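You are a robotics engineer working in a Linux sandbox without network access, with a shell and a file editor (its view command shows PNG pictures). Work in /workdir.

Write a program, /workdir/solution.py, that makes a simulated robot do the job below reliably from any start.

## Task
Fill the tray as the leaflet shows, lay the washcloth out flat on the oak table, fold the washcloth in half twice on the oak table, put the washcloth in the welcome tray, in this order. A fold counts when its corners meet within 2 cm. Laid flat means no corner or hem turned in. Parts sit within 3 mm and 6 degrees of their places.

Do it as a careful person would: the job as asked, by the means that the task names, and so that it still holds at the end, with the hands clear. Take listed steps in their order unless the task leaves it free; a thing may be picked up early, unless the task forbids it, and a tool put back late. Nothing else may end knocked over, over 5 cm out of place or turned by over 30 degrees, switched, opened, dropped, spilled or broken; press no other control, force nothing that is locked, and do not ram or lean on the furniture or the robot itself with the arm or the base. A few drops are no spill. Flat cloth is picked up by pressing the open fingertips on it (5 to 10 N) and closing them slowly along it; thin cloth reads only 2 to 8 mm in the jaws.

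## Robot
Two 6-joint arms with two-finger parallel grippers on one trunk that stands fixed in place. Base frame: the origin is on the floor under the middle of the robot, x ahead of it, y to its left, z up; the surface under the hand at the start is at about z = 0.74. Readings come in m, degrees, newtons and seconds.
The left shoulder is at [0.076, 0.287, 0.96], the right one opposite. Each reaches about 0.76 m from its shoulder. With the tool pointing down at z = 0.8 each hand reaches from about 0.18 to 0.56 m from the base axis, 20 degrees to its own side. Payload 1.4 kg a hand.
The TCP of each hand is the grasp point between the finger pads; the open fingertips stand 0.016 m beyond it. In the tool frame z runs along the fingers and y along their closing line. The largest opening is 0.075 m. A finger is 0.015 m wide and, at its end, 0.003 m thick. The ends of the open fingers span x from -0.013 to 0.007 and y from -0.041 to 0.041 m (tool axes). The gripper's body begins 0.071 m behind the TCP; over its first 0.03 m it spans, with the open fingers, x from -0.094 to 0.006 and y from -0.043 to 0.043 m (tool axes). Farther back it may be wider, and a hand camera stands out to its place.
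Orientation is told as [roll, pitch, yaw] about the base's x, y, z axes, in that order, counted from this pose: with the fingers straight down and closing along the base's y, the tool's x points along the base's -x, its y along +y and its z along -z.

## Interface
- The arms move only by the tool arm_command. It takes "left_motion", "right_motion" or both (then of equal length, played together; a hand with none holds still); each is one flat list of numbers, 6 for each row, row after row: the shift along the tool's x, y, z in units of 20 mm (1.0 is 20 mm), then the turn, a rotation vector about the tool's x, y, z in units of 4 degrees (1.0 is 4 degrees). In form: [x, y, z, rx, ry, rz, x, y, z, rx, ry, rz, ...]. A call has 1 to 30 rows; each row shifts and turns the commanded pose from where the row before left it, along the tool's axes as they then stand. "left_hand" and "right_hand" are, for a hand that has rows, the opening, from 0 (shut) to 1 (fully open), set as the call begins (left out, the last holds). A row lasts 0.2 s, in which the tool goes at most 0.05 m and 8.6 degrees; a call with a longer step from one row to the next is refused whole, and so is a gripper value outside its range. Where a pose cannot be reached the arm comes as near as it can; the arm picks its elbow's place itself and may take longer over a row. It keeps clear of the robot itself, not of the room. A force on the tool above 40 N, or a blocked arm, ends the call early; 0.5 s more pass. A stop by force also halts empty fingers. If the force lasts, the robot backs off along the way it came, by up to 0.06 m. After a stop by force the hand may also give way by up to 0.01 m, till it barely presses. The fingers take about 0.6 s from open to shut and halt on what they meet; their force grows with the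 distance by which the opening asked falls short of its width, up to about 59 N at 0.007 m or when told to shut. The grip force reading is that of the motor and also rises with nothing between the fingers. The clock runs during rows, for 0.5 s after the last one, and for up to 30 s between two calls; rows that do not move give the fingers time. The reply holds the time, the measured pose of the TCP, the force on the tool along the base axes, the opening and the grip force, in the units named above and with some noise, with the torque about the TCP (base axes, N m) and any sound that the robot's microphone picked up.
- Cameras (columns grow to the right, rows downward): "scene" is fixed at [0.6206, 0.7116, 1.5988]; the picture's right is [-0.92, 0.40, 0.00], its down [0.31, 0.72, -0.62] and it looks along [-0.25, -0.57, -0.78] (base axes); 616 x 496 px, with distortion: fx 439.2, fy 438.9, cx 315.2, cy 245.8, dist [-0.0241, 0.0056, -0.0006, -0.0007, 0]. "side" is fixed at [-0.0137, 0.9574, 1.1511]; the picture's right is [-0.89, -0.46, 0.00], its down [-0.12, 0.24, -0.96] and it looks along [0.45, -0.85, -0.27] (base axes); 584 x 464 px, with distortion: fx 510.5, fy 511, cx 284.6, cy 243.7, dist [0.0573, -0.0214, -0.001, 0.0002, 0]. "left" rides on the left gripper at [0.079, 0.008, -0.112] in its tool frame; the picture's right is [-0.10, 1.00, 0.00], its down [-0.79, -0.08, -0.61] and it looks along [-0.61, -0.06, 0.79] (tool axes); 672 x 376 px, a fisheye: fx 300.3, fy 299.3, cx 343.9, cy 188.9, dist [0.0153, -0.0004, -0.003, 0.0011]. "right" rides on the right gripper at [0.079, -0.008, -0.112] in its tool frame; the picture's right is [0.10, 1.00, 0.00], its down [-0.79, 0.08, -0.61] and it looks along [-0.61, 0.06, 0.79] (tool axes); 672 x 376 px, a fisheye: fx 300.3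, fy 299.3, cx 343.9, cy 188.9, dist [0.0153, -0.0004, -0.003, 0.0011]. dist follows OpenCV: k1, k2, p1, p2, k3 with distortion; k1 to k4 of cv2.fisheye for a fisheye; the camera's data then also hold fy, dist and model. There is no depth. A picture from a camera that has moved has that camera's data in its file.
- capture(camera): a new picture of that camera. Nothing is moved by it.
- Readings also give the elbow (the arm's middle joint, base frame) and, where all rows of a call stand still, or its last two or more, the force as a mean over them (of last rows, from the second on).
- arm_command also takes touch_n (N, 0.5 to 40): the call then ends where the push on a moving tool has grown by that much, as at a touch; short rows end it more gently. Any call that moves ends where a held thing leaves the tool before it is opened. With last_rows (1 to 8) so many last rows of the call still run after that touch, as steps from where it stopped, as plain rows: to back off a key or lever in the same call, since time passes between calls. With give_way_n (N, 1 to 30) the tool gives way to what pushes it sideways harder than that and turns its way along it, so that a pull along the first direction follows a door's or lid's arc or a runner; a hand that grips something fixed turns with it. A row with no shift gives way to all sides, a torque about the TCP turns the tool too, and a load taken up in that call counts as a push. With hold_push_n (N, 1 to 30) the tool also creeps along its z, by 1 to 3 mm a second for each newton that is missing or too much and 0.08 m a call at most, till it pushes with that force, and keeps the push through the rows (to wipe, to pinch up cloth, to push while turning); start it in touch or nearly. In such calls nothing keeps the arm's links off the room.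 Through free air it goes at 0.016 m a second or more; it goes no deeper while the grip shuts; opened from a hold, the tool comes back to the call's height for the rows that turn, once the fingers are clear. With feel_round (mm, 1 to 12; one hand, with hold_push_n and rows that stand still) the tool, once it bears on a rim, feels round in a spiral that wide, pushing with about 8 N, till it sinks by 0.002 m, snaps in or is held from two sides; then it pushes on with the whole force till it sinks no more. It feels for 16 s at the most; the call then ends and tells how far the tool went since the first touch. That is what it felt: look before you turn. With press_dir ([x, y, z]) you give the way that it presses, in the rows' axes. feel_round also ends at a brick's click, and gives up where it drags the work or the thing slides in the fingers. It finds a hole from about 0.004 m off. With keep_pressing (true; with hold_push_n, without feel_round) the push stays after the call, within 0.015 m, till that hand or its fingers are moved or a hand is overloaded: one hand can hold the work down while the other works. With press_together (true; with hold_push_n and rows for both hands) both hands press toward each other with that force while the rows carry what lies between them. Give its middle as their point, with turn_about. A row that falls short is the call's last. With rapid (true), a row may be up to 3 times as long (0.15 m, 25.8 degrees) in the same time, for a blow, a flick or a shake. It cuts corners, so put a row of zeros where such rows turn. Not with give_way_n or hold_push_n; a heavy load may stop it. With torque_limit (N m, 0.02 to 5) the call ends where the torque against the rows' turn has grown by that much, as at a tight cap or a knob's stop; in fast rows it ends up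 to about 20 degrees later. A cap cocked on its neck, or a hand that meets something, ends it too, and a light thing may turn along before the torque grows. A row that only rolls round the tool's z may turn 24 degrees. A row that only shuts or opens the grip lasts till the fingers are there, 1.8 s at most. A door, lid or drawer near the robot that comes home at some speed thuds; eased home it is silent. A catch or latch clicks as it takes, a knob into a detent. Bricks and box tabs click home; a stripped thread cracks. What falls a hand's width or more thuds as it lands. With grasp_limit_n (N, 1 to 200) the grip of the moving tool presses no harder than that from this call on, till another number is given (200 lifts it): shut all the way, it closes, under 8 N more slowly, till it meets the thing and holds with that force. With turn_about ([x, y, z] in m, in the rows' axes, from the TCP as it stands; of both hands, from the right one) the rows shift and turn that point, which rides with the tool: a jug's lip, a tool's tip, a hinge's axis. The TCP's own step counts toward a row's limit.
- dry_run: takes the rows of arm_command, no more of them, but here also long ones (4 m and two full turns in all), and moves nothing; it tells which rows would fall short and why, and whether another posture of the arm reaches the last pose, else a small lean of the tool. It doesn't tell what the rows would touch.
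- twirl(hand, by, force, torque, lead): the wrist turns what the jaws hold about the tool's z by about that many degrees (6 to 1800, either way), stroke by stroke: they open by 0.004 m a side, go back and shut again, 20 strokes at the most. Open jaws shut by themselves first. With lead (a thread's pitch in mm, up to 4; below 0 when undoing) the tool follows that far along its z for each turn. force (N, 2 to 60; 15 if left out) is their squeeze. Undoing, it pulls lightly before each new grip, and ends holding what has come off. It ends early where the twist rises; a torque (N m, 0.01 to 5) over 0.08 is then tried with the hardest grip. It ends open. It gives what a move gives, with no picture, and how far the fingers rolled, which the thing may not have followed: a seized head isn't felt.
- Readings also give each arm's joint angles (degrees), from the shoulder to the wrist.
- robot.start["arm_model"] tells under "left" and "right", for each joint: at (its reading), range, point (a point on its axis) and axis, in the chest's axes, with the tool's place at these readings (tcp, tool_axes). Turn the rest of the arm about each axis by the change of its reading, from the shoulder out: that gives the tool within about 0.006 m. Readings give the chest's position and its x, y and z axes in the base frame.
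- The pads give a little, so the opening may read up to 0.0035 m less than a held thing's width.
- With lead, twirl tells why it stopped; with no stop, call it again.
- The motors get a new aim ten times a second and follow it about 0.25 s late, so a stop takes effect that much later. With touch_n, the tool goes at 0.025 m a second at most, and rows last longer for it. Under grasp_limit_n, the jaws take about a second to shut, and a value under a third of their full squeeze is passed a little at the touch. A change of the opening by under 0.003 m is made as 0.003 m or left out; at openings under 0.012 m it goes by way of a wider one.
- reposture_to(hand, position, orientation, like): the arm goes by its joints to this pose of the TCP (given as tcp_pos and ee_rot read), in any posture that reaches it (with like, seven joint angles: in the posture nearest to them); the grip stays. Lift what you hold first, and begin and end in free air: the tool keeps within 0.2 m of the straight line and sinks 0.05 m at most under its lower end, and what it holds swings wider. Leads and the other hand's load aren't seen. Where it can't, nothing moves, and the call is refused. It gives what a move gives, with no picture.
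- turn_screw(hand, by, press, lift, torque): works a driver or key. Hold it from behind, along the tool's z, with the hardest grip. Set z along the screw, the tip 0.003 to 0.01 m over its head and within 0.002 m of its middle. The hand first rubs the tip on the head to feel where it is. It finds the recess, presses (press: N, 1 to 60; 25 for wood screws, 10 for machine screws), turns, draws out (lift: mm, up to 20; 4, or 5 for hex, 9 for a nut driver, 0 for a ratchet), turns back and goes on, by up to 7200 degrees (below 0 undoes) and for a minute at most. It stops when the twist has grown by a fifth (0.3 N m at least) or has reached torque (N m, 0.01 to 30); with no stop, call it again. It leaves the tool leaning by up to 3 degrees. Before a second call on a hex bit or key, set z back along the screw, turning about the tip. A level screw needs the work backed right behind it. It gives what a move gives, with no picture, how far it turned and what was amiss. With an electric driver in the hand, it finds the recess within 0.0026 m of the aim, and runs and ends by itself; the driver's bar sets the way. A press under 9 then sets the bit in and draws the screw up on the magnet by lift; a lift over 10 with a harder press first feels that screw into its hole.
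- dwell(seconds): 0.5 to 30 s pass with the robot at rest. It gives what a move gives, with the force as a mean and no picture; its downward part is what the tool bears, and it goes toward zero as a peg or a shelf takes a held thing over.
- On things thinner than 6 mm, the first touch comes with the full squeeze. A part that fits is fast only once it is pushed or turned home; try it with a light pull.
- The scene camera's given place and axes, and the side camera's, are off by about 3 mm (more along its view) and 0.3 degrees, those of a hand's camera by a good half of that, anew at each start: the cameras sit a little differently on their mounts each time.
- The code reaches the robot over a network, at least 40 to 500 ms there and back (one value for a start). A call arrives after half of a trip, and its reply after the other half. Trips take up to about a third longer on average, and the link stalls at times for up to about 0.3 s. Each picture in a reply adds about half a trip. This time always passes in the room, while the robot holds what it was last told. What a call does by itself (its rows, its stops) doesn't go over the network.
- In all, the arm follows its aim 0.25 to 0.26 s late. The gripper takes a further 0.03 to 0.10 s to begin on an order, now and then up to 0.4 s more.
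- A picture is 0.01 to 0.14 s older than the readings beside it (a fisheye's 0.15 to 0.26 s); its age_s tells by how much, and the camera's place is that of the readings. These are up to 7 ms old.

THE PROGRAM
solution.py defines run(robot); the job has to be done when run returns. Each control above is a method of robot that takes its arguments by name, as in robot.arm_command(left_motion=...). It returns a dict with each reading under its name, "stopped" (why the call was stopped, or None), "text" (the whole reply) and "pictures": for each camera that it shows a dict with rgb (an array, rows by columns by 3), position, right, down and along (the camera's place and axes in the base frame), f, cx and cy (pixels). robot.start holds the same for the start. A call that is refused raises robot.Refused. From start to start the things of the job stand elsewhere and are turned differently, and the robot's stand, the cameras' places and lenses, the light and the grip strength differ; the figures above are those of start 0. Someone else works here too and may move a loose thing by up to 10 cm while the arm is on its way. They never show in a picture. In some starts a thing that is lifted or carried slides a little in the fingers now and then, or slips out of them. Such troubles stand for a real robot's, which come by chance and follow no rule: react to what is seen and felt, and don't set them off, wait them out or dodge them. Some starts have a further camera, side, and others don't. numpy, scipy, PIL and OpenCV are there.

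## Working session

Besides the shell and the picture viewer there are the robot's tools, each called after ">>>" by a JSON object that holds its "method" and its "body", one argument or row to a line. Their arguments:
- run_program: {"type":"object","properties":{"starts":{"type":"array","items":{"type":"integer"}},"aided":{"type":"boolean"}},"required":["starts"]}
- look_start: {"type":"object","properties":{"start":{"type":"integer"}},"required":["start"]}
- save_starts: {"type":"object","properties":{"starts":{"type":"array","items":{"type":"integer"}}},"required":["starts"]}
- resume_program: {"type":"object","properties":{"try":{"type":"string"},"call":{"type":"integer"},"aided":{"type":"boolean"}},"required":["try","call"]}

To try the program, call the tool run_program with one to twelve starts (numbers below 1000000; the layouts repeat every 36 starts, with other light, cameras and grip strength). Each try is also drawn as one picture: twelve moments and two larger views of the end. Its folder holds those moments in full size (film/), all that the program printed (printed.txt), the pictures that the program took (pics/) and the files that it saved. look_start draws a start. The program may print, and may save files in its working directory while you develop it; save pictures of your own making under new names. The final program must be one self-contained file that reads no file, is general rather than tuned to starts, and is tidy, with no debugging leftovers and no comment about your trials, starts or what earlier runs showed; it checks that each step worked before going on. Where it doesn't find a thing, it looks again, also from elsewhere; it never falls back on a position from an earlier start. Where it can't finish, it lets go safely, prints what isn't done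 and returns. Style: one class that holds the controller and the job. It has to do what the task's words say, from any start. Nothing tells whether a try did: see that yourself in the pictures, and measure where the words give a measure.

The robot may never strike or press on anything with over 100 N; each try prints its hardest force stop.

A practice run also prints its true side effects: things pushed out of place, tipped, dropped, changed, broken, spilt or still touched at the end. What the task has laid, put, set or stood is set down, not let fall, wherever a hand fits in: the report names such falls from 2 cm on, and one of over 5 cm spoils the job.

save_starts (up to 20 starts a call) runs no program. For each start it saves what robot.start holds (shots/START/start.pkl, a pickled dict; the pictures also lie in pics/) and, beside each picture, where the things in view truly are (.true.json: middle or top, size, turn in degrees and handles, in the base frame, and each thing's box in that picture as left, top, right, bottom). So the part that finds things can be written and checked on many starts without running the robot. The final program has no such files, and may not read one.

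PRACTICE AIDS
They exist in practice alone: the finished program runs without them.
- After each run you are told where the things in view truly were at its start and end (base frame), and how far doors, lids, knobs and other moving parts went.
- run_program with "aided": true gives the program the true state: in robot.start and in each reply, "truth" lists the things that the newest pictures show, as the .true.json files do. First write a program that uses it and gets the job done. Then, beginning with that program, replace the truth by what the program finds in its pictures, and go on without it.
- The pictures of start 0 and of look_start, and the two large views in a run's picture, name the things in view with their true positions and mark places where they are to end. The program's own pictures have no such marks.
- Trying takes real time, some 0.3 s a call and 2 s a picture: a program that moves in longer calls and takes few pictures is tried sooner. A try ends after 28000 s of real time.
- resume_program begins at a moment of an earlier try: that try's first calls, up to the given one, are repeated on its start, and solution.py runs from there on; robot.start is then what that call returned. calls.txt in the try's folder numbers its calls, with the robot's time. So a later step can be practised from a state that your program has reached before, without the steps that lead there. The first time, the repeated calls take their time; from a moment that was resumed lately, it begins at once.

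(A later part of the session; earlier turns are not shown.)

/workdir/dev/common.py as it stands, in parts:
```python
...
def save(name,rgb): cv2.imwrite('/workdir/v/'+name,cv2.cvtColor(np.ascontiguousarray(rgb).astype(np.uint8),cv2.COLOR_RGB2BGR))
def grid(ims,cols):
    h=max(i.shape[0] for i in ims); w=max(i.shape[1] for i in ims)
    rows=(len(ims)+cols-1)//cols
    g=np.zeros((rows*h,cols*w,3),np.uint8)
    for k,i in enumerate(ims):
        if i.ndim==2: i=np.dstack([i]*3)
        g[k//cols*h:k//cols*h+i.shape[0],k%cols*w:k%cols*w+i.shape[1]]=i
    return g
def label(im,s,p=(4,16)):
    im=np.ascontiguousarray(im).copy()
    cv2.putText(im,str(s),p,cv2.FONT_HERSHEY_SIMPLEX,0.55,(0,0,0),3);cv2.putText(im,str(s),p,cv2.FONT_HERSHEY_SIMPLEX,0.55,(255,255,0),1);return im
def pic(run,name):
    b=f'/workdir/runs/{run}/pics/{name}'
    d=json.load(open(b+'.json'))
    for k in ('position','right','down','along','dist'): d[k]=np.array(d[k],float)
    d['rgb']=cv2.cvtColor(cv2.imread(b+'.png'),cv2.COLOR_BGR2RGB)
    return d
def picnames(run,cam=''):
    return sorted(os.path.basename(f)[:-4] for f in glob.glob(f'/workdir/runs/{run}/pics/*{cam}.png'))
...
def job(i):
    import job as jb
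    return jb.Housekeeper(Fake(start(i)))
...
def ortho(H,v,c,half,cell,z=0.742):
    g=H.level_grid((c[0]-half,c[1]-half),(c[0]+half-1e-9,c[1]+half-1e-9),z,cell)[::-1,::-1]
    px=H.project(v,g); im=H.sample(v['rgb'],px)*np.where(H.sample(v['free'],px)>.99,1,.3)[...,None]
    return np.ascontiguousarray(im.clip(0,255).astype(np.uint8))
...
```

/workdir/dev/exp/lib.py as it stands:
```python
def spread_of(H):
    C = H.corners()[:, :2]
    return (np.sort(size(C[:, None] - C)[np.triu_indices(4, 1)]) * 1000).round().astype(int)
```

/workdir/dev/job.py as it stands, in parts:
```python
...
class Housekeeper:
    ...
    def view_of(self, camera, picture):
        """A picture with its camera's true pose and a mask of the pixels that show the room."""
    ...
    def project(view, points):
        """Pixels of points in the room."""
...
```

```bash
cd /workdir/dev; cat src/i_job.py; sed -n 1,340p src/g_parts.py
```

```text
    # ------------------------------------------------------------------ the job

    def see_block(self):
        """The flower block as it now stands; None if it is nowhere to be seen."""
        if "block" in self.things:
            view = self.observe(HANDS, self.patch(self.middle("block"), 0.05), 0.25, 20)
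            if view and self.track(view, "block"):
                return self.things["block"]
        with contextlib.suppress(RuntimeError):
            self.search("block")
        return self.things.get("block")

    def move_block(self, places, axes):
        """See to it that the flower block stands on one of these spots, turned as given."""
        for _ in range(self.patience // 2 if len(places) else 0):
            block = self.see_block()
            if block is None:
                break
            turned = min((block["axes"] @ turn(k * np.pi / 2 * UP) for k in range(4)), key=lambda option: size(twist(option @ axes.T)))
            self.note("block", block["place"], turned)
            self.say("block", (block["place"] - places[size(places - block["place"]).argmin()]) * 1000, np.degrees(twist(turned @ axes.T)[2]))
            if size(places - block["place"]).min() < 0.025 and size(twist(turned @ axes.T)) < np.radians(15):
                return
            plan = self.plan("block", [(place, axes, 0) for place in places])
            if plan is None:
                break
            with self.attempt(self.recover):
                if self.take(plan):
                    self.set_down(plan)
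        raise RuntimeError("the flower block is not where it should be")

    def set_block_aside(self):
        """Take the flower block to a free spot by the tray, having noted where it belongs."""
        self.home = self.home or self.things["block"]
        spots = self.tray_points([[0.21, 0.04, 0], [0.21, -0.04, 0], [0.1, -0.165, 0], [0, -0.165, 0], [-0.1, -0.165, 0]])
        self.move_block(spots[self.gap(spots, ["block"]) > 0.045], self.home["axes"])

    def unblock(self, name):
        """Set the flower block aside, once only, if it stands close by a part; False if it does not."""
        if self.home or not self.see_block() or size((self.middle("block") - self.middle(name))[:2]) > 0.09:
            return False
        self.set_block_aside()
        return True

    def clear_site(self):
        """Note where the flower block stands, and set it aside if the cloth needs its place."""
        block = self.see_block()
        self.home = self.home or block
        if block and block["place"][0] - self.site[0] < CLOTH / 2 + 0.033 and abs(block["place"][1] - self.site[1]) < CLOTH / 2 + 0.06:
            self.set_block_aside()

    def put_block_back(self):
        if self.home:
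            self.move_block(self.home["place"][None], self.home["axes"])

    def stand_clear(self):
        for hand in HANDS:
            self.park(hand)

    def work(self):
        """Do the steps in their order; after one that fails, let go, tidy up and tell what is left."""
        steps = [("filling the tray", self.fill_tray), ("making room for the washcloth", self.clear_site),
                 ("flattening and folding the washcloth", self.fold_twice), ("putting it in the tray", self.stow),
                 ("seeing to the flower block", self.put_block_back), ("checking the tray", self.check_tray), ("standing clear", self.stand_clear)]
        for k, (_, step) in enumerate(steps):
            try:
                step()
            except MISHAPS as trouble:
                for remedy in (self.recover if self.load or k < 2 else self.abandon_cloth, self.put_block_back, self.recover, self.stand_clear):
                    with contextlib.suppress(*MISHAPS):
                        remedy()
                print(f"Stopped, as {trouble}. Not done:", ", ".join(name for name, _ in steps[k:]))
                return
        print("The tray is filled and holds the folded washcloth.")


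def run(robot):
    Housekeeper(robot).work()

    # ------------------------------------------------------------------ keeping track of the parts

    def note(self, name, place, axes):
        """Remember where a part rests."""
        balls = PARTS[name]["balls"]
        posts = [(x, y, r, z + r) for (x, y, z), r in zip(place + balls[:, :3] @ axes.T, balls[:, 3])]
        self.things[name] = dict(place=place, axes=axes, posts=posts)

    def middle(self, name):
        thing = self.things[name]
        return thing["place"] + thing["axes"] @ PARTS[name]["balls"][:, :3].mean(0)

    def surroundings(self):
        """Patches of the table round the tray."""
        return [self.patch(self.tray_points([x, y, 0]), half, TABLE + 0.02) for x, y, half in (
            (0.02, 0.27, (0.13, 0.15)), (0.2, 0.27, (0.11, 0.15)), (0.22, 0.05, (0.09, 0.15)),
            (0.17, -0.13, (0.14, 0.09)), (-0.06, -0.16, (0.14, 0.06)))]

    def survey(self):
        """Get the bearings, look round the tray and note all parts that can be made out."""
        views = self.get_bearings()
        self.find_edge(views)
        views += [self.observe(HANDS, patch, 0.3, 15) for patch in self.surroundings()]
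        views = [view for view in views if view is not None]
        for name in PARTS:
            found = self.find(views, name)
            if found and found[2] > SURE:
                self.note(name, *found[:2])

    def search(self, name):
        """Find a part anew, standing or fallen: first about where it was, then all round the tray."""
        clues = [self.middle(name)] if name in self.things else self.clues
        self.clues, views = [], []
        self.things.pop(name, None)
        if "seat" in PARTS[name] and any(size((clue - self.seat(name)[0])[:2]) < 0.1 for clue in clues) and self.inspect_seat(name):
            return
        patches = [self.patch(clue, 0.11, TABLE + 0.02) for clue in clues * 2]
        for patch in patches + 2 * (self.surroundings() + [self.patch(self.tray, 0.14), self.patch((0.22, self.tray[1]), (0.06, 0.2))]):
            views.append(self.observe(HANDS, patch, 0.28, 15, views))
            views = [view for view in views if view is not None]
            found = self.find(views, name, True, clues)
            if found and found[2] > SURE / 2:
                for _ in range(1 + (name == "vase")):
                    closer = self.observe(HANDS, self.patch(found[0], 0.06, found[0][2] + 0.02), 0.22, 45, views[-1:], 1.0)
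                    views += [closer] * (closer is not None)
                found = self.find(views, name, True, clues)
                if found and found[2] > SURE:
                    return self.note(name, *found[:2])
        if "seat" not in PARTS[name] or not self.inspect_seat(name):
            raise RuntimeError(f"the {name} is not to be seen")

    def track(self, view, name, reach=12):
        """Correct a part's pose from a new picture; False if it is not about where it was."""
        thing = self.things[name]
        place, axes, match = self.fit_part([view], name, thing["place"], thing["axes"], self.resting(name, thing["axes"]),
                                           (reach, reach / 2, 4, 2.5, 2))
        if name == "flower" and abs(axes[2, 2]) < 0.9:
            place, axes = self.head_end([view], place, axes)
        if match > FAIR:
            self.note(name, spot(place, thing["place"][2]), turn(twist(axes @ thing["axes"].T) * UP) @ thing["axes"])
        self.things[name]["seen"] = match > FAIR
        return match > FAIR

    def track_tray(self, view, pivot, search=0.0):
        """Correct the tray's pose from a hand's picture, most exactly about a point of it; False if it does not match."""
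        fit = self.fit_to_tray(view, search)
        if fit is None:
            return False
        change = view["axes"] @ fit["axes"].T
        found = view["place"] + change @ (self.tray_points(pivot) - fit["place"])
        yaw = self.tray[2] + twist(change)[2]
        self.tray = np.r_[(found - turn([0, 0, yaw]) @ pivot)[:2], yaw]
        for name in self.seated:
            self.note(name, *self.seat(name))
        return True

    def refind_tray(self):
        """Look at the whole tray, which may have been moved."""
        views = []
        for _ in range(4):
            view = self.observe(HANDS, self.patch(self.tray, 0.17), 0.36, 15, views)
            if view is not None:
                views.append(view)
                if self.track_tray(view, np.zeros(3), 2):
                    return
                known, rough = self.tray, self.spot_tray(view)
                self.tray = known if rough is None else rough
                if self.track_tray(view, np.zeros(3), 4):
                    return
                self.tray = known
        raise RuntimeError("the tray cannot be made out")

    def seat(self, name):
        """The pose that a part is to have in the tray."""
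        return self.tray_points(PARTS[name]["seat"]), turn([0, 0, self.tray[2] + np.pi / 2])

    # ------------------------------------------------------------------ planning grasps

    def grasps(self, name, final):
        """Tool places and axes with which a part can be taken as it rests, its widths, the openings, and costs.

        A flower is held by its head for the vase and by its stem to be laid elsewhere. Skewed jaws turn a part as they shut.
        The tray's rim must not lie between them, and a way from which the camera has failed to see the part costs more.
        """
        part, place, axes = PARTS[name], self.things[name]["place"], self.things[name]["axes"]
        along, pitches = axes[:, 2], np.arange(-55, 46, 5)
        point, clear, options = place + (part["grip"] if along[2] > -0.9 else 0.011) * along, 0.003, []
        if part["square"]:
            points = place + part["mesh"].reshape(-1, 3) @ axes.T
            point, clear = spot(points.mean(0), points[:, 2].max() - 0.007), 0.012
            skews = [0] if final or name == "block" else (-22, -11, 0, 11, 22)
            for across, flip, skew in itertools.product(axes.T[abs(axes[2]) < 0.5], (90, -90), skews):
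                opening = min(JAW, round(np.ptp(points @ toward(heading(across) + skew)) + 0.02, 3))
                options += [(point, facing(heading(across) + flip + skew, pitch), round(np.ptp(points @ across), 3), opening,
                             abs(skew) / 15) for pitch in pitches]
        else:
            width = 0.041 if name == "flower" else 0.03
            yaws = range(0, 360, 10) if abs(along[2]) > 0.9 else heading(along) + np.array([0] if final else [0, 180])
            cost = name == "flower" and not final
            options = [(point, facing(yaw, pitch), width, width + 0.02, cost) for yaw in yaws for pitch in pitches]
            if abs(along[2]) < 0.9 and name != "flower" and not final:
                options += [(place + at * along, facing(yaw + skew, pitch), width, 0.05 + abs(skew) / 2000, 0.5 + abs(skew) / 10)
                            for at in (0.011, 0.024, 0.037) for yaw in yaws for skew in range(-30, 31, 15) for pitch in pitches]
        if name == "flower" and along[2] < 0.9 and not final:
            clear = 0.001
            for at, flip, pitch, roll in itertools.product((0.014, 0.024, 0.045), range(0, 360, 180 if along[2] > -0.9 else 90),
                                                           pitches[:-5], range(-45, 46, 15)):
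                tool = turn(np.radians(roll) * along) @ facing(heading(along) + flip, pitch)
                rim = 0.022 * unit(along * (tool[:, 2] @ along) - tool[:, 2])
                x, _, z = (((0.063 - at) * along + np.array([0 * rim, rim])) @ tool).T
                if (x > 0.012).all() or (x < 0.8 * z - 0.02).all() or (z > 0.022).all():
                    options += [(place + at * along, turn(np.radians(skew) * UP) @ tool, 0.005, 0.024 - abs(roll) / 15000,
                                 abs(roll) / 35 + abs(skew) / 30) for skew in range(-30, 31, 15)]
            for skew, pitch, roll in itertools.product(range(-30, 31, 15) if along[2] > -0.9 else [], range(-65, -34, 5), (-30, -15, 0, 15, 30)):
                tool = turn(np.radians(skew) * UP) @ turn(np.radians(roll) * along) @ facing(heading(along), pitch)
                back = turn(np.radians(skew) * UP) @ turn(np.radians(roll) * along) @ facing(heading(along) + 180, pitch)
                options += [(point + 0.004 * UP, axes, 0.041, 0.068, 3 + abs(skew) / 15 + abs(roll) / 30) for axes in (tool, back)]
                for side in (-1, 1):
                    tool = turn(np.radians(skew) * UP) @ facing(heading(along) + 90 * side, 0, -15 * side) @ turn([0, np.radians(pitch), 0])
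                    options += [(point - 0.022 * tool[:, 2] + 0.002 * UP, tool, 0.005, 0.04, 3 + abs(skew) / 15)] * (roll == 0)
        points, tools, widths, openings, costs = (np.array(column) for column in zip(*options))
        tips = (tools[:, 2, :1] * FINGER[:4, 0] + tools[:, 2, 2:] * FINGER[:4, 2]).min(1) - abs(tools[:, 2, 1]) * (openings / 2 + 0.003)
        floor = self.floor(self.middle(name))
        back = np.clip((floor + clear - points[:, 2] - tips) / -tools[:, 2, 2], 0, None)
        costs = costs + np.where(back < 0.012 + 0.003 * part["square"], 60 * back, np.inf)
        points = points - back[:, None] * tools[..., 2]
        sweep = points + TIP * tools[..., 2] + np.linspace(-0.5, 0.5, 21)[:, None, None] * openings[:, None] * tools[..., 1]
        sweep[..., 2] = np.maximum(sweep[..., 2] - 0.003, floor + 0.002)
        costs[self.ground(sweep).min(0) < 0] = np.inf
        for middle, tool in self.blind:
            costs += 3 * ramp(size(tools[..., 0] - tool[:, 0]), 0.9, 0.4) * (size(middle - self.middle(name)) < 0.012)
        costs += abs(np.degrees(np.arcsin(tools[:, 2, 0])) + 25) / 60 * (abs(along[2]) > 0.9 or not final)
        return points, tools, widths, openings, costs

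    @staticmethod
    def retreat(tools):
        """The direction in which a tool comes to a grasp and leaves it."""
        return unit(0.35 * UP - tools[..., 2])

    def strain(self, hand, places, tools, opening, skip):
        """Cost of tool poses at the table, with the way there and up; infinite where they cannot be had."""
        if len(places) > 20000:
            return np.concatenate([self.strain(hand, *half, skip) for half in zip(*(np.array_split(rows, 2) for rows in (places, tools, opening)))])
        shifts = np.stack([0 * places, 0.025 * self.retreat(tools), 0.05 * self.retreat(tools), 0 * places + 0.04 * UP])
        q = self.joints_for(hand, places + shifts, np.broadcast_to(tools, (4,) + tools.shape))
        slack = self.slack(hand, q).min(0)
        cost = np.where(slack > 2.5, 1.5 * ramp(slack, 14, 2) ** 2 + (q[0, :, 4] - np.pi / 2) ** 2 + 0.1 * abs(q[0, :, 5]), np.inf)
        for width in np.unique(opening[np.isfinite(cost)]):
            some = np.isfinite(cost) & (opening == width)
            room = self.room(hand, q[:3, some], width, [*skip, "arm"], low=True).min(0)
            cost[some] += np.where(room > 0.001, 2 * ramp(room, 0.015, 0) ** 2, np.inf)
        return cost + 2 * ramp(tools[:, 2, 0], -0.7, -0.92)

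    def plan(self, name, targets, hands=HANDS, final=False):
        """The easiest grasp that takes a part to one of these (place, axes, cost); None if none does."""
        place, axes = self.things[name]["place"], self.things[name]["axes"]
        places, tools, widths, openings, costs = self.grasps(name, final)
        ends, turns, extras = (np.array(column) for column in zip(*targets))
        changes, best, planting = turns @ axes.T, dict(cost=np.inf), name == "flower" and final
        for hand in hands:
            taking = costs + self.strain(hand, places, tools, openings, [name])
            good = np.argsort(taking)[:min(250, np.isfinite(taking).sum())]
            if len(good):
                g, t = (index.ravel() for index in np.meshgrid(good, np.arange(len(targets))))
                there = ends[t] + (changes[t] @ (places[g] - place)[..., None])[..., 0]
                then = changes[t] @ tools[g]
                total = taking[g] + extras[t] + self.strain(hand, there, then, widths[g] + 2 * RELEASE * (1 + planting), [name] + ["vase"] * planting)
                if final:
                    total += ramp(abs(wrap(heading(then[:, :, 1].T) - 110)), 20, 120) * 4 + 4 * ramp(then[:, 2, 0], -0.25, 0.1)
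                    total[then[:, 2, 0] < -0.85] = np.inf
                k = total.argmin()
                if total[k] < best["cost"]:
                    best = dict(cost=total[k], final=final, name=name, hand=hand, width=widths[g[k]], opening=openings[g[k]], target=t[k],
                                offset=(places[g[k]] - place) @ axes, tool=axes.T @ tools[g[k]], place=ends[t[k]], axes=turns[t[k]], then=then[k])
        return best if "hand" in best else None

    @staticmethod
    def turned(name, axes):
        """All axes of a part that count as the same as these."""
        if name == "soap":
            return [axes * signs for signs in ((1, 1, 1), (-1, -1, 1), (1, -1, -1), (-1, 1, -1))]
        return [axes @ turn(np.radians(yaw) * UP) for yaw in range(0, 360, 10)]

    def plan_to_seat(self, name, earlier, pose=None):
        """A plan that seats a part once the earlier ones are seated, from where it rests or from another pose."""
        things = dict(self.things)
        for other in earlier:
            self.note(other, *self.seat(other))
        if pose is not None:
            self.note(name, *pose)
        place, axes = self.seat(name)
        plan = self.plan(name, [(place + 0.024 * UP * (option[2, 2] < 0), option, 0) for option in self.turned(name, axes)], final=True)
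        self.things = things
        return plan

    def plan_to_bay(self, name, earlier):
        """A plan that lays a part in the tray's bay, as near as can be to the way in which it is best taken for its seat.

        Soap that stands on an edge is tilted until it will settle on its face.
        """
        part, now = PARTS[name], self.things[name]["axes"]
        local = np.concatenate([part["mesh"].reshape(-1, 3)] + [part["crown"]] * (name == "flower"))
        attitudes, long, targets, tried = [now] + [np.eye(3)] * int(name != "flower" and now[2, 2] < 0.9), 0 if part["square"] else 2, [], {}
        if now[2, 2] < -0.9 and not part["square"]:
            attitudes = [turn(np.radians(72 if name == "flower" else 90) * toward(way)) @ now for way in range(0, 360, 30)]
        if part["square"] and abs(now[2, 2]) < 0.5:
            attitudes = [turn(np.radians(tilt) * np.cross(now[:, 2], UP)) @ now for tilt in (0, 56, -56)]

        def laid(middle, axes):
            points = local @ axes.T
            return middle - spot((points.max(0) + points.min(0)) / 2, points[:, 2].min()), axes

        def dead_end(middle, axes):
            """From 0 to 1: how hard the part would be to seat from a pose."""
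            key = (*middle, *np.round(6 * axes[:, long]), abs(axes[2, 2]) > 0.8)
            if key not in tried:
                onward = self.plan_to_seat(name, earlier, laid(middle, axes))
                tried[key] = 1.0 if onward is None else ramp(onward["cost"], 3, 5)
            return tried[key]

        for x, y in itertools.product((-0.09, -0.045), (-0.045, 0.045, -0.155)):
            middle = self.tray_points([x, y, BAY_FLOOR * (y > -0.1)])
            if self.gap(middle, [name]) < 0.045:
                continue
            out = heading(middle - self.arm["right"]["base"])
            for axes, yaw in itertools.product(attitudes, range(0, 360, 15)):
                before, axes, after = (turn(np.radians(yaw + off) * UP) @ axes for off in (-15, 0, 15))
                cost = abs(wrap(heading(axes[:, long]) - out - 90, 180)) / 15 * (axes[2, long] < 0.9)
                cost += 3 * (abs(axes[2, 2]) < 0.8 and name != "flower") + 5 * size(middle[:2] - self.arm["right"]["base"][:2]) + 3 * (y < -0.1)
                targets.append((*laid(middle, axes), cost, 5 * dead_end(middle, axes) + 2 * dead_end(middle, before) + 2 * dead_end(middle, after)))
        plan = self.plan(name, [(place, axes, cost + snag) for place, axes, cost, snag in targets]) if targets else None
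        return plan and dict(plan, cost=plan["cost"] - targets[plan["target"]][3])

    # ------------------------------------------------------------------ taking and setting down

    def clear_pose(self, hand, place, axes, way=UP, below=0.0):
        """The first pose along a way from this one in which the hand and its load are above the clutter."""
        for far in np.arange(0.05, 0.3, 0.01):
            there = place + far * way
            if there[2] - max(below, 0.03) > TABLE + CLUTTER + 0.005:
                tool = self.eased(hand, there, axes, JAW)
                if self.room(hand, self.joints_for(hand, there, tool), JAW, ["arm"]) > 0.01:
                    return there, tool
        raise RuntimeError(f"no room over the table for the {hand} hand")

    def take(self, plan):
        """Grasp and lift a part as planned; False, with the hand clear again, if it lies otherwise or the jaws catch more than it.

        A part that was found again in the same spot after the hand's camera missed it is taken on trust.
        """
        name, hand = plan["name"], plan["hand"]
        hidden = any(size(middle - self.middle(name)) < 0.012 for middle, _ in self.blind)

        def grasp():
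            thing = self.things[name]
            return thing["place"] + thing["axes"] @ plan["offset"], thing["axes"] @ plan["tool"]

        planned, tool = grasp()
        way = self.retreat(tool)
        self.park(OTHER[hand])
        self.travel(hand, self.joints_for(hand, *self.clear_pose(hand, planned, tool, way)), plan["opening"])
        for stations, step in (([0.045], 0.02), ([0.01, 0], 0.015)):
            seen = self.track(self.look(hand), name)
            place, tool = grasp()
            slack = self.slack(hand, self.joints_for(hand, place + np.outer((0.045, 0), way), np.stack([tool, tool])))
            if not (seen or hidden) or size(place - planned) > 0.015 or slack.min() < -1:
                self.blind += [(self.middle(name), tool)] * (not seen)
                self.rise(hand)
                return False
            self.steer(hand, [(place + far * way, tool) for far in stations], step)
        self.settle(hand, place, tool, 0.0015, 2)
        self.hold_still([hand], 2, 0.0, grasp_limit_n=12 if name == "flower" else 45)
        place, tool = self.pose(hand)
        self.squeeze(name, place, tool)
        thing = self.things[name]
        leeway = self.resting(name, thing["axes"], 0.0015) * [1, 1, 3, 1, 1, 0.3]
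        found, axes, match = self.fit_part([self.look(hand)], name, thing["place"], thing["axes"], leeway, (8, 6, 4, 2.5, 2))
        if match < FAIR:
            found, axes = thing["place"], thing["axes"]
        self.load = dict(name=name, hand=hand, width=self.width(hand), place=(found - place) @ tool, axes=tool.T @ axes,
                         origin=dict(name=name, hand=hand, place=spot(found, thing["place"][2]), axes=axes, then=tool))
        self.busy.add(hand)
        spare = 0.007 if name == "flower" or PARTS[name]["square"] else 0.0002
        if not max(plan["width"] - 0.008, 0.001) < self.width(hand) < plan["width"] + spare:
            self.release(plan["opening"])
            return False
        place, tool = self.goal(hand)
        self.steer(hand, [(place + 0.035 * UP, tool)], 0.012)
        self.steer(hand, [self.clear_pose(hand, place, tool, below=self.hang())], 0.02)
        del self.things[name]
        return True

    def squeeze(self, name, place, tool):
        """Note a part where shut jaws leave it: square to them and midway between them."""
        found, axes, across = self.things[name]["place"], self.things[name]["axes"], tool[:, 1]
        level = [axis for axis in (axes.T if PARTS[name]["square"] else axes.T[2:]) if abs(axis[2]) < 0.5]
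        if level:
            along = min(level + [np.cross(UP, level[0])], key=lambda axis: abs(unit(axis) @ across))
            spin = turn(-np.arctan(along @ across / (np.cross(UP, along) @ across)) * UP)
            found, axes = place + spin @ (found - place), spin @ axes
        centre = found + axes[:, 2] * (PARTS[name]["grip"] if name == "flower" else PARTS[name]["balls"][:, 2].mean())
        self.note(name, found - spot(across, 0) * ((centre - place) @ across) / size(across[:2]) ** 2, axes)

    def load_pose(self, place, tool):
        """Pose of the held part for a pose of the tool."""
        return place + tool @ self.load["place"], tool @ self.load["axes"]

    def hang(self):
        """How far the held part reaches from the TCP."""
        return size(self.load["place"]) + 0.01

    def fit_load(self, views):
        """Pose of the held part in the room and its match, from its hand's picture and any others."""
        name, (place, tool) = self.load["name"], views[0]["tool"]
        found, axes = self.load_pose(place, tool)

        def fit(drop, shift, swing, slide, reaches):
            leeway = np.kron(np.eye(2), tool) * [shift, 0.0007, shift, swing / 2, swing, swing / 2]
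            leeway[:3, 3:] = np.cross(leeway[3:, 3:].T, found + axes @ PARTS[name]["balls"][:, :3].mean(0) - place).T
```

```bash
cd /workdir/dev; sed -n 340,668p src/g_parts.py
```

```text
            leeway[:3, 3:] = np.cross(leeway[3:, 3:].T, found + axes @ PARTS[name]["balls"][:, :3].mean(0) - place).T
            return self.fit_part(views, name, found - drop * UP, axes, np.c_[leeway, [0, 0, slide, 0, 0, 0]], reaches)

        if len(views) > 1:
            return fit(0, 0.004, 0.05, 0.005, (8, 6, 4, 2.5, 2))
        firm = fit(0, 0.001, 0.015, 0.001, (6, 4, 2.5, 2))
        slid = max((fit(drop, 0.001, 0.05, 0.005, (16, 10, 6, 4, 2.5, 2)) for drop in (0, 0.008, 0.016, -0.008)), key=lambda trial: trial[2])
        return slid if slid[2] > firm[2] + 0.1 else firm

    def check_load(self, *views):
        """Correct the part's pose in the jaws, in which it may have slid; False if the pictures do not show it well enough."""
        load, (place, tool) = self.load, views[0]["tool"]
        if self.width(load["hand"]) < load["width"] / 2:
            raise RuntimeError(f"the {load['name']} has slipped from the jaws")
        found, axes, match = self.fit_load(views)
        if match > FAIR / len(views):
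            load["place"], load["axes"] = (found - place) @ tool, tool.T @ axes
        return match > FAIR / len(views)

    def tool_for(self, place, axes, tool):
        """The tool pose near these tool axes that gives the held part this pose; a round part keeps its spin."""
        held = tool @ self.load["axes"]
        if PARTS[self.load["name"]]["square"]:
            tool = axes @ self.load["axes"].T
        else:
            tool = turn(np.cross(held[:, 2], axes[:, 2])) @ tool
        return place - tool @ self.load["place"], tool

    def carry(self, hand, place, tool):
        """Bring the held part over a pose of the tool, and see that it is still in the jaws."""
        self.travel(hand, self.joints_for(hand, *self.clear_pose(hand, place, tool, below=self.hang())), step=0.03, below=self.hang())
        view = self.look(hand)
        self.check_load(view)
        return view

    def release(self, opening=0.0):
        """Open the jaws, at first barely so that they flick nothing, and take the hand away from what it held."""
        hand, name, width = self.load["hand"], self.load["name"], self.width(self.load["hand"])
        place, tool = self.pose(hand)
        self.note(name, *self.load_pose(place, tool))
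        self.load = None
        self.busy.discard(hand)
        self.steer(hand, [(place + 0.3 * (self.goal(hand)[0] - place), tool)])
        for gap in (width + RELEASE, max(opening, width + 2 * RELEASE + 0.001)):
            self.hold_still([hand], 2, gap)
        self.steer(hand, [(self.goal(hand)[0] + 0.045 * self.retreat(tool), tool)], 0.012)
        view = self.look(hand)
        self.rise(hand)
        return view

    def rise(self, hand):
        """Take an empty hand above the clutter."""
        if self.room(hand, self.joints(hand), skip=["arm"]) < 0.005:
            place, tool = self.goal(hand)
            self.steer(hand, [self.clear_pose(hand, place - 0.03 * UP, tool)])

    def withdraw(self, hands=HANDS):
        """Take empty hands above the clutter, by way of a step aside if they are in each other's way."""
        for hand in hands:
            for _ in range(3):
                try:
                    self.rise(hand)
                    break
                except RuntimeError:
                    self.step_aside(hand)

    def set_down(self, plan):
        """Stand or lay the held part on a level face; False if it is not seen to stay as it was put."""
        hand, name = plan["hand"], plan["name"]
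        self.carry(hand, *self.tool_for(plan["place"], plan["axes"], plan["then"]))
        place, tool = self.tool_for(plan["place"], plan["axes"], plan["then"])
        self.steer(hand, [(place + 0.03 * UP, tool), (place + 0.015 * UP, tool), (place + 0.006 * UP, tool)], 0.025)
        self.sink(hand, self.pose(hand)[0][2] - place[2] + 0.002)
        view = self.release()
        self.note(name, spot(self.things[name]["place"], plan["place"][2]), plan["axes"])
        return self.track(view, name) and (name != "soap" or abs(plan["axes"][2]).max() > 0.99)

    def mouth(self, view, name):
        """Where a picture shows the opening of a part's seat; None if it does not."""
        point = self.tray_points(spot(PARTS[name]["seat"], PARTS[name]["rim"]))
        if name == "flower":
            _, shift, depth = self.mark(view, "vase", *self.seat("vase"), 2.5 / size(point - view["place"]))
            return self.on_level(view, self.project(view, point) + shift, point[2]) if depth > MARKED else None
        fit = self.fit_to_tray(view, 1)
        return None if fit is None else self.on_level(view, self.project(fit, point), point[2])

    def line_up(self, helped):
        """Measure the held part against the opening under it, if helped also from the side; returns that opening."""
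        hand, name = self.load["hand"], self.load["name"]
        view = self.look(hand)
        self.track_tray(view, spot(PARTS[name]["seat"], TRAY_TOP))
        mouth = self.mouth(view, name)
        if mouth is None or not self.check_load(view):
            raise RuntimeError(f"the {name} and its place are not to be made out")
        side = helped and self.observe([OTHER[hand]], self.patch(mouth, 0.04, mouth[2] + 0.005), 0.2, 52, [view], 1.2)
        seen = self.mouth(side, name) if side else None
        if seen is not None:
            self.check_load(self.look(hand), dict(side, place=side["place"] + mouth - seen))
        return mouth

    def approach(self, hand, place, tool):
        """Come down to a pose with each joint turning the same way as ever, so that its friction and its play repeat."""
        q = self.joints_for(hand, place - 0.0035 * UP, tool)
        if self.play({hand: self.within_range(hand, q - np.outer((1, 1, 0.6, 0.25, 0), RUN_UP))}):
            raise RuntimeError(f"the {hand} arm was stopped over the tray")

    def home_in(self, hand, place, tool, point):
        """Approach a pose again and again, until a point of the tool is read to be there."""
        aim = place
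        for gain in (0.9, 0.6, 0.5, 0.5, 0.5, 0):
            self.approach(hand, aim, tool)
            there, axes = self.pose(hand)
            miss = place + tool @ point - there - axes @ point
            self.say("   miss", miss * 1000)
            if size(miss[:2]) < 0.0008 and abs(miss[2]) < 0.0025:
                return
            aim = aim + gain * miss

    def sink(self, hand, depth):
        place, tool = self.goal(hand)
        self.steer(hand, [(place - depth * UP, tool)], 0.005)

    def press_in(self, hand, level):
        """Let the tool creep down until its load bears; if that is above a level, feel round for the opening.

        A tool that points far forward cannot feel, as its wrist gives. Ending on a touch brings the command back to the tool.
        """
        down = (-UP @ self.aim[hand][1]).tolist()
        stopped = self.hold_still([hand], 12, hold_push_n=4, press_dir=down)
        self.say("   crept", (self.pose(hand)[0][2] - level) * 1000, stopped, self.true_offset(self.load["name"]))
        if self.pose(hand)[0][2] > level and down[2] > 0.85:
            stopped = self.hold_still([hand], 2, hold_push_n=8, feel_round=6, press_dir=down)
            self.say("   felt", (self.pose(hand)[0][2] - level) * 1000, stopped is not None, self.true_offset(self.load["name"]))
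        if not stopped:
            self.move(hand, self.goal(hand)[0] - 0.025 * UP, step=0.001, touch_n=0.5)

    def insert(self, plan):
        """Lower the held part into its seat and let go; a part that stays on the rim is lifted and tried nearer and farther."""
        hand, name = plan["hand"], plan["name"]
        seat = np.array(PARTS[name]["seat"])
        rim, flip = spot(seat, PARTS[name]["rim"]), (plan["place"][2] - TABLE - seat[2]) * UP
        spin = turn([0, 0, -self.tray[2]]) @ plan["axes"]

        def tool_at(point):
            return self.tool_for(point + flip, turn([0, 0, self.tray[2]]) @ spin, plan["then"])

        for _ in range(3):
            known = self.tray
            if not self.track_tray(self.carry(hand, *tool_at(self.tray_points(seat))), rim, 2):
                self.refind_tray()
            if size(self.tray[:2] - known[:2]) < 0.012:
                break
        mouth = self.tray_points(rim)
        for attempt, farther in enumerate(np.array([0, 0.0015, 0.005, -0.003, 0.008, -0.006]) * (0.4 if name == "flower" else 1)):
            self.steer(hand, [tool_at(mouth + 0.03 * UP)], 0.02)
            self.approach(hand, *tool_at(mouth + 0.015 * UP))
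            mouth = self.line_up(attempt > 0 or name == "flower")
            place, tool = tool_at(mouth + 0.004 * UP)
            place -= (farther + GLOSS * (name == "vase")) * unit(spot(tool[:, 0], 0))
            self.home_in(hand, place, tool, self.load["place"])
            depth = min(rim[2] - seat[2], 0.01 if name == "flower" else 0.016, (place + TIP * tool[:, 2] - mouth)[2] - 0.008)
            if name == "vase" or attempt and "flask" in name:
                self.press_in(hand, place[2] - 0.004 - depth / 2)
            else:
                self.sink(hand, self.pose(hand)[0][2] - place[2] + 0.017)
            found, axes, _ = self.fit_load([self.look(hand)])
            miss = found - flip - mouth
            self.say("insert", name, attempt, "at", miss * 1000, np.degrees(np.arccos(abs(axes[2, 2]))))
            if miss[2] < -0.42 * depth and size(miss[:2]) < 0.007 + abs(farther) and abs(axes[2, 2]) > 0.98:
                break
            self.sink(hand, -0.025)
            self.check_load(self.look(hand))
        else:
            raise RuntimeError(f"the {name} does not go into its place")
        bottom = tool_at(self.tray_points(seat))[0][2]
        for _ in range(1 + (name == "flower")):
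            if self.pose(hand)[0][2] > bottom + 0.0015:
                self.sink(hand, self.pose(hand)[0][2] - bottom + 0.001)
        self.say("left", self.pose(hand)[0][2] - bottom)
        return self.release(plan["opening"] - 0.004 if name == "flower" else 0)

    def inspect_seat(self, name, view=None):
        """Look for a part in or on its seat, upright or cocked, from two sides unless a given picture shows it home."""
        place, axes = self.seat(name)
        if view is not None:
            self.note(name, *self.fit_part([view], name, place, axes, self.resting(name, axes, 0.001, 0.003), (14, 8, 4, 2.5, 2))[:2])
            if name != "flower" and self.sits(name) and self.shows([view], name, **self.things[name]):
                return True
            self.note(name, place, axes)
        views = []
        for slant, distance in ((55, 0.2), (25, 0.2), (45, 0.24), (35, 0.27), (30, 0.3)):
            view = len(views) < 2 and self.observe(HANDS, self.patch(place, 0.05, TABLE + 0.05), distance, slant, views, 1.0)
            view = view and self.fit_to_tray(view, 2)
            views += [view] * bool(view)
        mouth = spot(place, TABLE + PARTS[name]["rim"])
        starts = [(place, axes), (mouth, axes)] + [
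            (place if name == "flower" else mouth - 0.004 * UP, turn(lean * toward(way)) @ axes)
            for lean in ((0.1,) if name == "flower" else (0.25, 0.5)) for way in range(0, 360, 45)]
        leeway = self.resting(name, axes, 0.002, 0.004) * [1, 1, 0.2 if name == "flower" else 1, 1, 1, 1]
        trials = [self.fit_part(views, name, *start, leeway, (14, 8, 4, 2.5, 2)) for start in starts]
        found = max(trials, key=lambda trial: trial[2] + 0.05 * (trial is trials[0]))
        self.say("inspect", name, found[2], (found[0] - place) * 1000, np.degrees(np.arccos(found[1][2, 2])))
        self.things.pop(name, None)
        if self.shows(views, name, *found[:2]):
            self.note(name, *found[:2])
        return name in self.things

    def shows(self, views, name, place, axes, **_):
        """Whether pictures bear out a pose of a part."""
        depths = [self.mark(view, name, place, axes, 3)[2] for view in views if PARTS[name]["mark"]]
        if name == "vase" and max(depths, default=0) < MARKED:
            return False
        if name == "flower" and len(views) > 1 and min(depths) > 0.6 * MARKED:
            return True
        return self.fit_part(views, name, place, axes, self.resting(name, axes) / 10, (2,))[2] > FAIR

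    def sits(self, name, tries=0):
        """Whether a part was last seen upright in its seat; the more tries it has taken, the more lean will do."""
        place, axes = self.seat(name)
        thing = self.things[name]
        off = self.middle(name) - place - axes @ PARTS[name]["balls"][:, :3].mean(0)
        return size(off[:2]) < 0.004 and abs(off[2]) < 0.005 and abs(thing["axes"][2, 2]) > np.cos(np.radians(min(3.6 + 0.3 * tries, 5.5)))

    def recover(self):
        """After a mishap: put back whatever is still held, and take the hands clear of the table."""
        if self.load:
            hand, origin = self.load["hand"], self.load["origin"]
            self.clues = [self.pose(hand)[0], origin["place"]]
            if self.width(hand) > max(self.load["width"] / 2, 0.001):
                try:
                    self.sink(hand, -np.clip(TABLE + CLUTTER + self.hang() - self.goal(hand)[0][2], 0, None))
                    self.set_down(origin)
                except RuntimeError:
                    if self.load:
                        place, axes = self.load_pose(*self.goal(hand))
                        height = (place + PARTS[self.load["name"]]["mesh"] @ axes.T)[..., 2].min() - self.floor(place)
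                        self.move(hand, self.goal(hand)[0] - max(height - 0.002, 0.001) * UP, step=0.008)
                        self.release()
        self.load = None
        self.busy.clear()
        self.withdraw()

    def choose(self, name, earlier=()):
        """The next plan for a part: to its seat if that is easy once the earlier parts are seated, else to the bay."""
        direct = self.plan_to_seat(name, earlier)
        if direct is not None and direct["cost"] < (5 if self.floor(self.middle(name)) > TABLE else 2.5):
            return direct
        return self.plan_to_bay(name, earlier) or direct

    def rake(self, name):
        """Push a part that is hard to grasp into easier reach with shut fingertips; False if no hand can."""
        thing, balls, count = self.things[name], PARTS[name]["balls"], 15000
        centres = thing["place"] + balls[:, :3] @ thing["axes"].T
        middle, best = np.average(centres, 0, balls[:, 3] ** 3), dict(cost=np.inf)
        for hand in HANDS:
            out = heading(middle - self.arm[hand]["base"])
            ways, heights = toward(self.dice.uniform(0, 360, count)), self.dice.uniform(0.007, 0.022, (count, 1))
            tools = facing(out + self.dice.uniform(-20, 20, count), self.dice.uniform(-70, 20, count))
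            tools = tools @ turn(self.dice.uniform(-2, 2, (count, 1)) * UP)
            start = spot(middle, self.floor(middle)) + heights * UP - (balls[:, 3].max() + 0.017) * ways - TIP * tools[..., 2]
            path = start + np.array([0.04 * self.retreat(tools)] + [far * ways for far in (0, 0.018, 0.036, 0.053, 0.07)])
            swept = centres + np.array([0.015, 0.03, 0.05])[:, None, None, None] * ways[:, None]
            free = (np.minimum(self.gap(swept, [name]), self.ground(swept + 0.012 * UP) + 0.01) - balls[:, 3]).min(-1)
            cost = abs(size((middle + 0.05 * ways - self.arm[hand]["base"])[:, :2]) - 0.35) + 0.03 * ramp(free, 0.02, -0.01).sum(0) + heights[:, 0]
            q = self.joints_for(hand, path, np.broadcast_to(tools, (6,) + tools.shape))
            some = np.flatnonzero(self.slack(hand, q).min(0) > 2)
            room = np.concatenate([self.room(hand, q[:2, some], 0, ["arm"], True), self.room(hand, q[2:, some], 0, [name, "arm"], True)]).min(0)
            for k in some[room > 0.003]:
                if cost[k] < best["cost"]:
                    best = dict(cost=cost[k], hand=hand, path=[(place, tools[k]) for place in path[:, k]])
        if "hand" not in best:
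            return False
        hand, path = best["hand"], best["path"]
        self.say("rake", name, hand, best["cost"], path[1][0], path[-1][0] - path[1][0])
        self.park(OTHER[hand])
        self.travel(hand, self.joints_for(hand, *self.clear_pose(hand, *path[1], self.retreat(path[1][1]))), 0)
        self.steer(hand, path, 0.01)
        self.rise(hand)
        self.see_block()
        return True

    def fill(self, name, earlier=()):
        """Get a part into its seat; while earlier parts are to come first, only to where they will not be in its way."""
        sure = name in self.things
        for attempt in range(self.patience):
            with self.attempt(self.recover):
                if not sure:
                    if attempt and not self.folded:
                        self.uncover(name)
                    self.search(name)
                if self.sits(name, attempt):
                    self.seated.append(name)
                    return self.note(name, *self.seat(name))
                plan, sure = self.choose(name, earlier), False
                awkward = plan is None or plan["cost"] > max(9 - attempt, 6)
                if earlier and (awkward or plan["final"]):
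                    return
                if awkward and (self.unblock(name) or self.rake(name)) or plan is None:
                    continue
                self.say("plan", name, plan["final"], plan["hand"], plan["cost"], "pitch", np.degrees(np.arcsin(plan["then"][2, 0])), "yaw", heading(-plan["then"][:, 0]))
                if not self.take(plan):
                    sure = self.things[name].get("seen", False)
                elif plan["final"]:
                    sure = self.inspect_seat(name, self.insert(plan))
                    self.clues = [self.seat(name)[0]] * (not sure)
                else:
                    sure = self.set_down(plan)
        if not earlier:
            raise RuntimeError(f"the {name} is not in its place")

    def check_tray(self):
        """See that the parts sit in the tray, and seat again those that do not; the flower tells for the vase too."""
        self.refind_tray()
        view = self.observe(HANDS, self.patch(self.tray_points([0.1, 0, 0]), (0.04, 0.09), TABLE + 0.05), 0.25, 35)
        view = view and self.fit_to_tray(view, 2)
        for name in ORDER:
            if name != "vase":
                self.seated.remove(name)
                self.inspect_seat(name, view)
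                self.fill(name)

    def fill_tray(self):
        """Seat all parts in the leaflet's order, having first fetched those that would be hard to take later."""
        self.survey()
        for k in range(len(ORDER) - 1, 0, -1):
            self.fill(ORDER[k], ORDER[:k])
        for name in ORDER:
            self.fill(name)
        self.check_tray()
```

```bash
cd /workdir/dev; ls ../runs/079_start571/pics | grep png | tail -45 | tr '\n' ' '; cat build.py | head -80
```

```text
263_right.png 265_right.png 269_right.png 275_right.png 278_right.png 285_right.png 291_right.png 295_right.png 302_right.png 304_right.png 306_right.png 308_right.png 311_right.png 313_right.png 318_right.png 321_right.png 323_right.png 325_right.png 327_right.png 330_right.png 332_right.png 334_right.png 336_right.png 341_left.png 344_right.png 346_right.png 348_right.png 351_right.png 353_right.png 355_right.png 357_right.png 360_right.png 362_right.png 364_right.png 366_right.png 368_right.png 370_right.png 373_right.png 375_right.png 377_right.png 379_right.png 381_right.png 383_right.png 386_right.png 388_right.png import glob,sys
src=''.join(open(f).read() for f in sorted(glob.glob('/workdir/dev/src/*.py')))
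open('/workdir/dev/job.py','w').write(src)
if len(sys.argv)>1:
    if sys.argv[1]=='final': src=''.join(l for l in src.splitlines(True) if not l.strip().startswith(('self.say(','self.report(','self.spy.','self.cloth_views')))
    if sys.argv[1]!='final': src+='\n\n'+open('/workdir/dev/devtools.py').read()+'\n\n'+open('/workdir/dev/exp/lib.py').read()+'\n\n'+open('/workdir/dev/exp/'+sys.argv[1]+'.py').read()
    open('/workdir/solution.py','w').write(src)
    compile(src,'solution.py','exec')
```

```bash
cd /workdir/dev; python3 - <<'E'
from common import *
ns=sorted(picnames('079_start571'),key=lambda n:int(n.split('_')[0]))
ns=[n for n in ns if 275<=int(n.split('_')[0])<=353]
print(ns)
ims=[label(cv2.resize(pic('079_start571',n)['rgb'],(480,268)),n) for n in ns]
save('p571.png',grid(ims[:24],4))
E
```

```text
['275_right', '278_right', '285_right', '291_right', '295_right', '302_right', '304_right', '306_right', '308_right', '311_right', '313_right', '318_right', '321_right', '323_right', '325_right', '327_right', '330_right', '332_right', '334_right', '336_right', '341_left', '344_right', '346_right', '348_right', '351_right', '353_right']
```

View /workdir/v/p571.png

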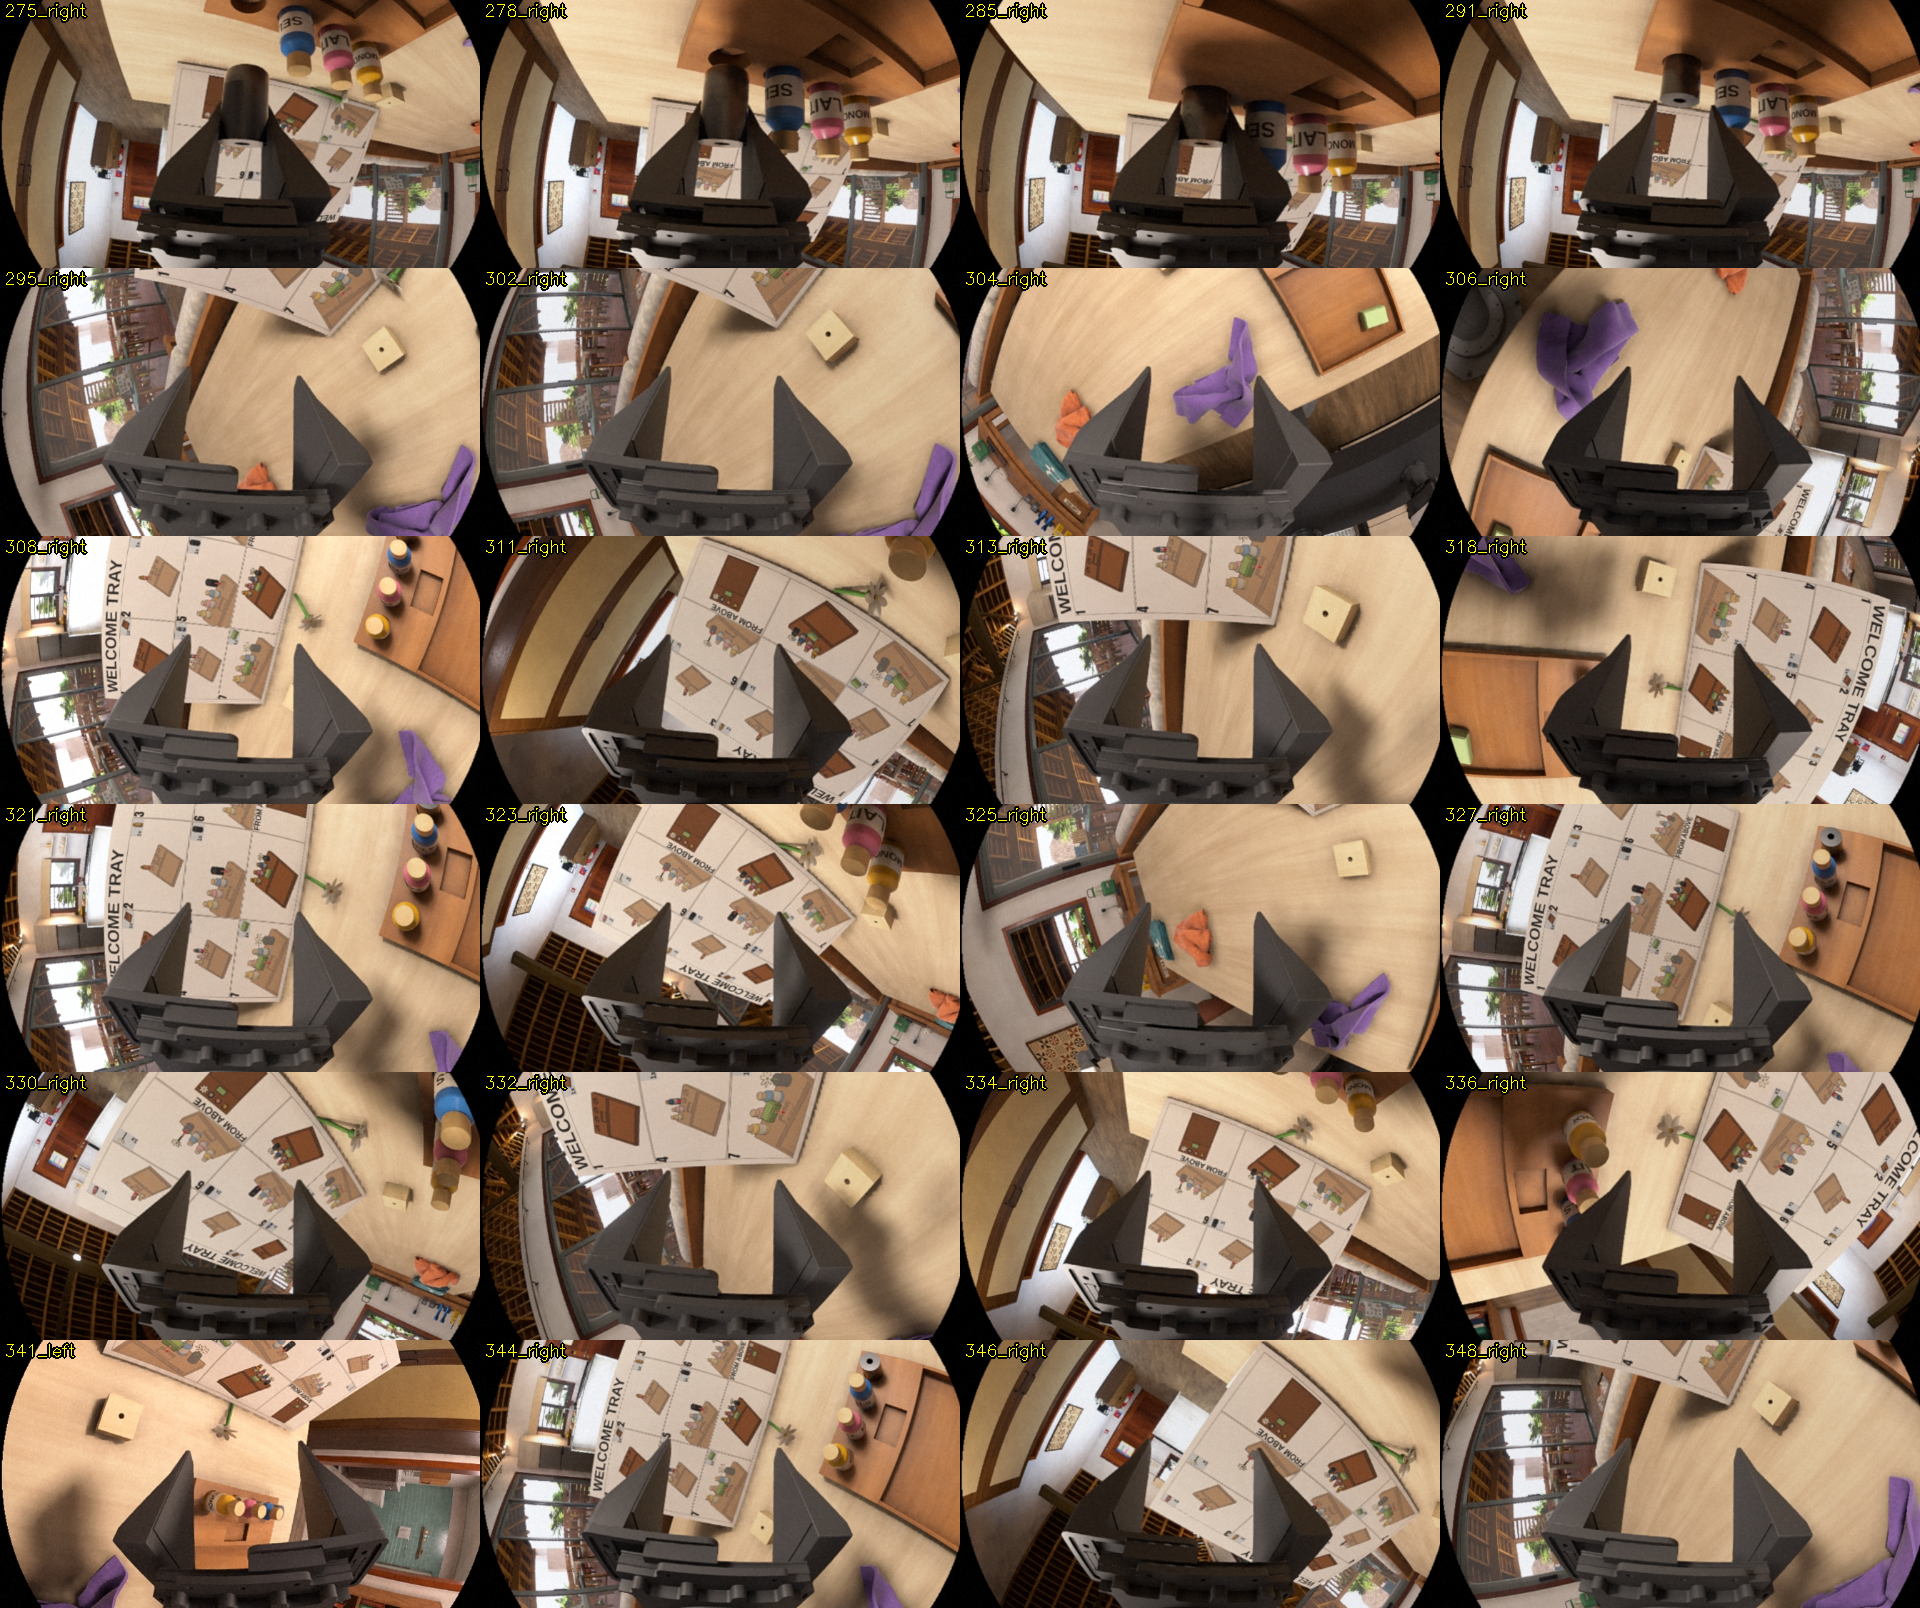

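```bash
cd /workdir/dev; python3 - <<'E'
from common import *
import job as jb
run='079_start571'
ns=sorted(picnames(run),key=lambda n:int(n.split('_')[0]))
H=job(31)
ims=[]
for n in ns:
    p=pic(run,n); p.setdefault('model','pinhole')
    cam=n.split('_')[1]
    if cam in('scene','side'): continue
    try: v=H.view_of(cam,p)
    except Exception as e: print(n,e); continue
    c=np.array([0.72,-0.2,.75])
    px=H.project(v,c)
    if not(20<px[0]<650 and 10<px[1]<330): continue
    if np.dot(c-p['position'],p['along'])<0.05: continue
    im=ortho(H,v,c,0.09,0.001,0.748)
    ims.append(label(im,n))
print(len(ims))
save('p571b.png',grid(ims[:80],10))
E
```

```text
94
```

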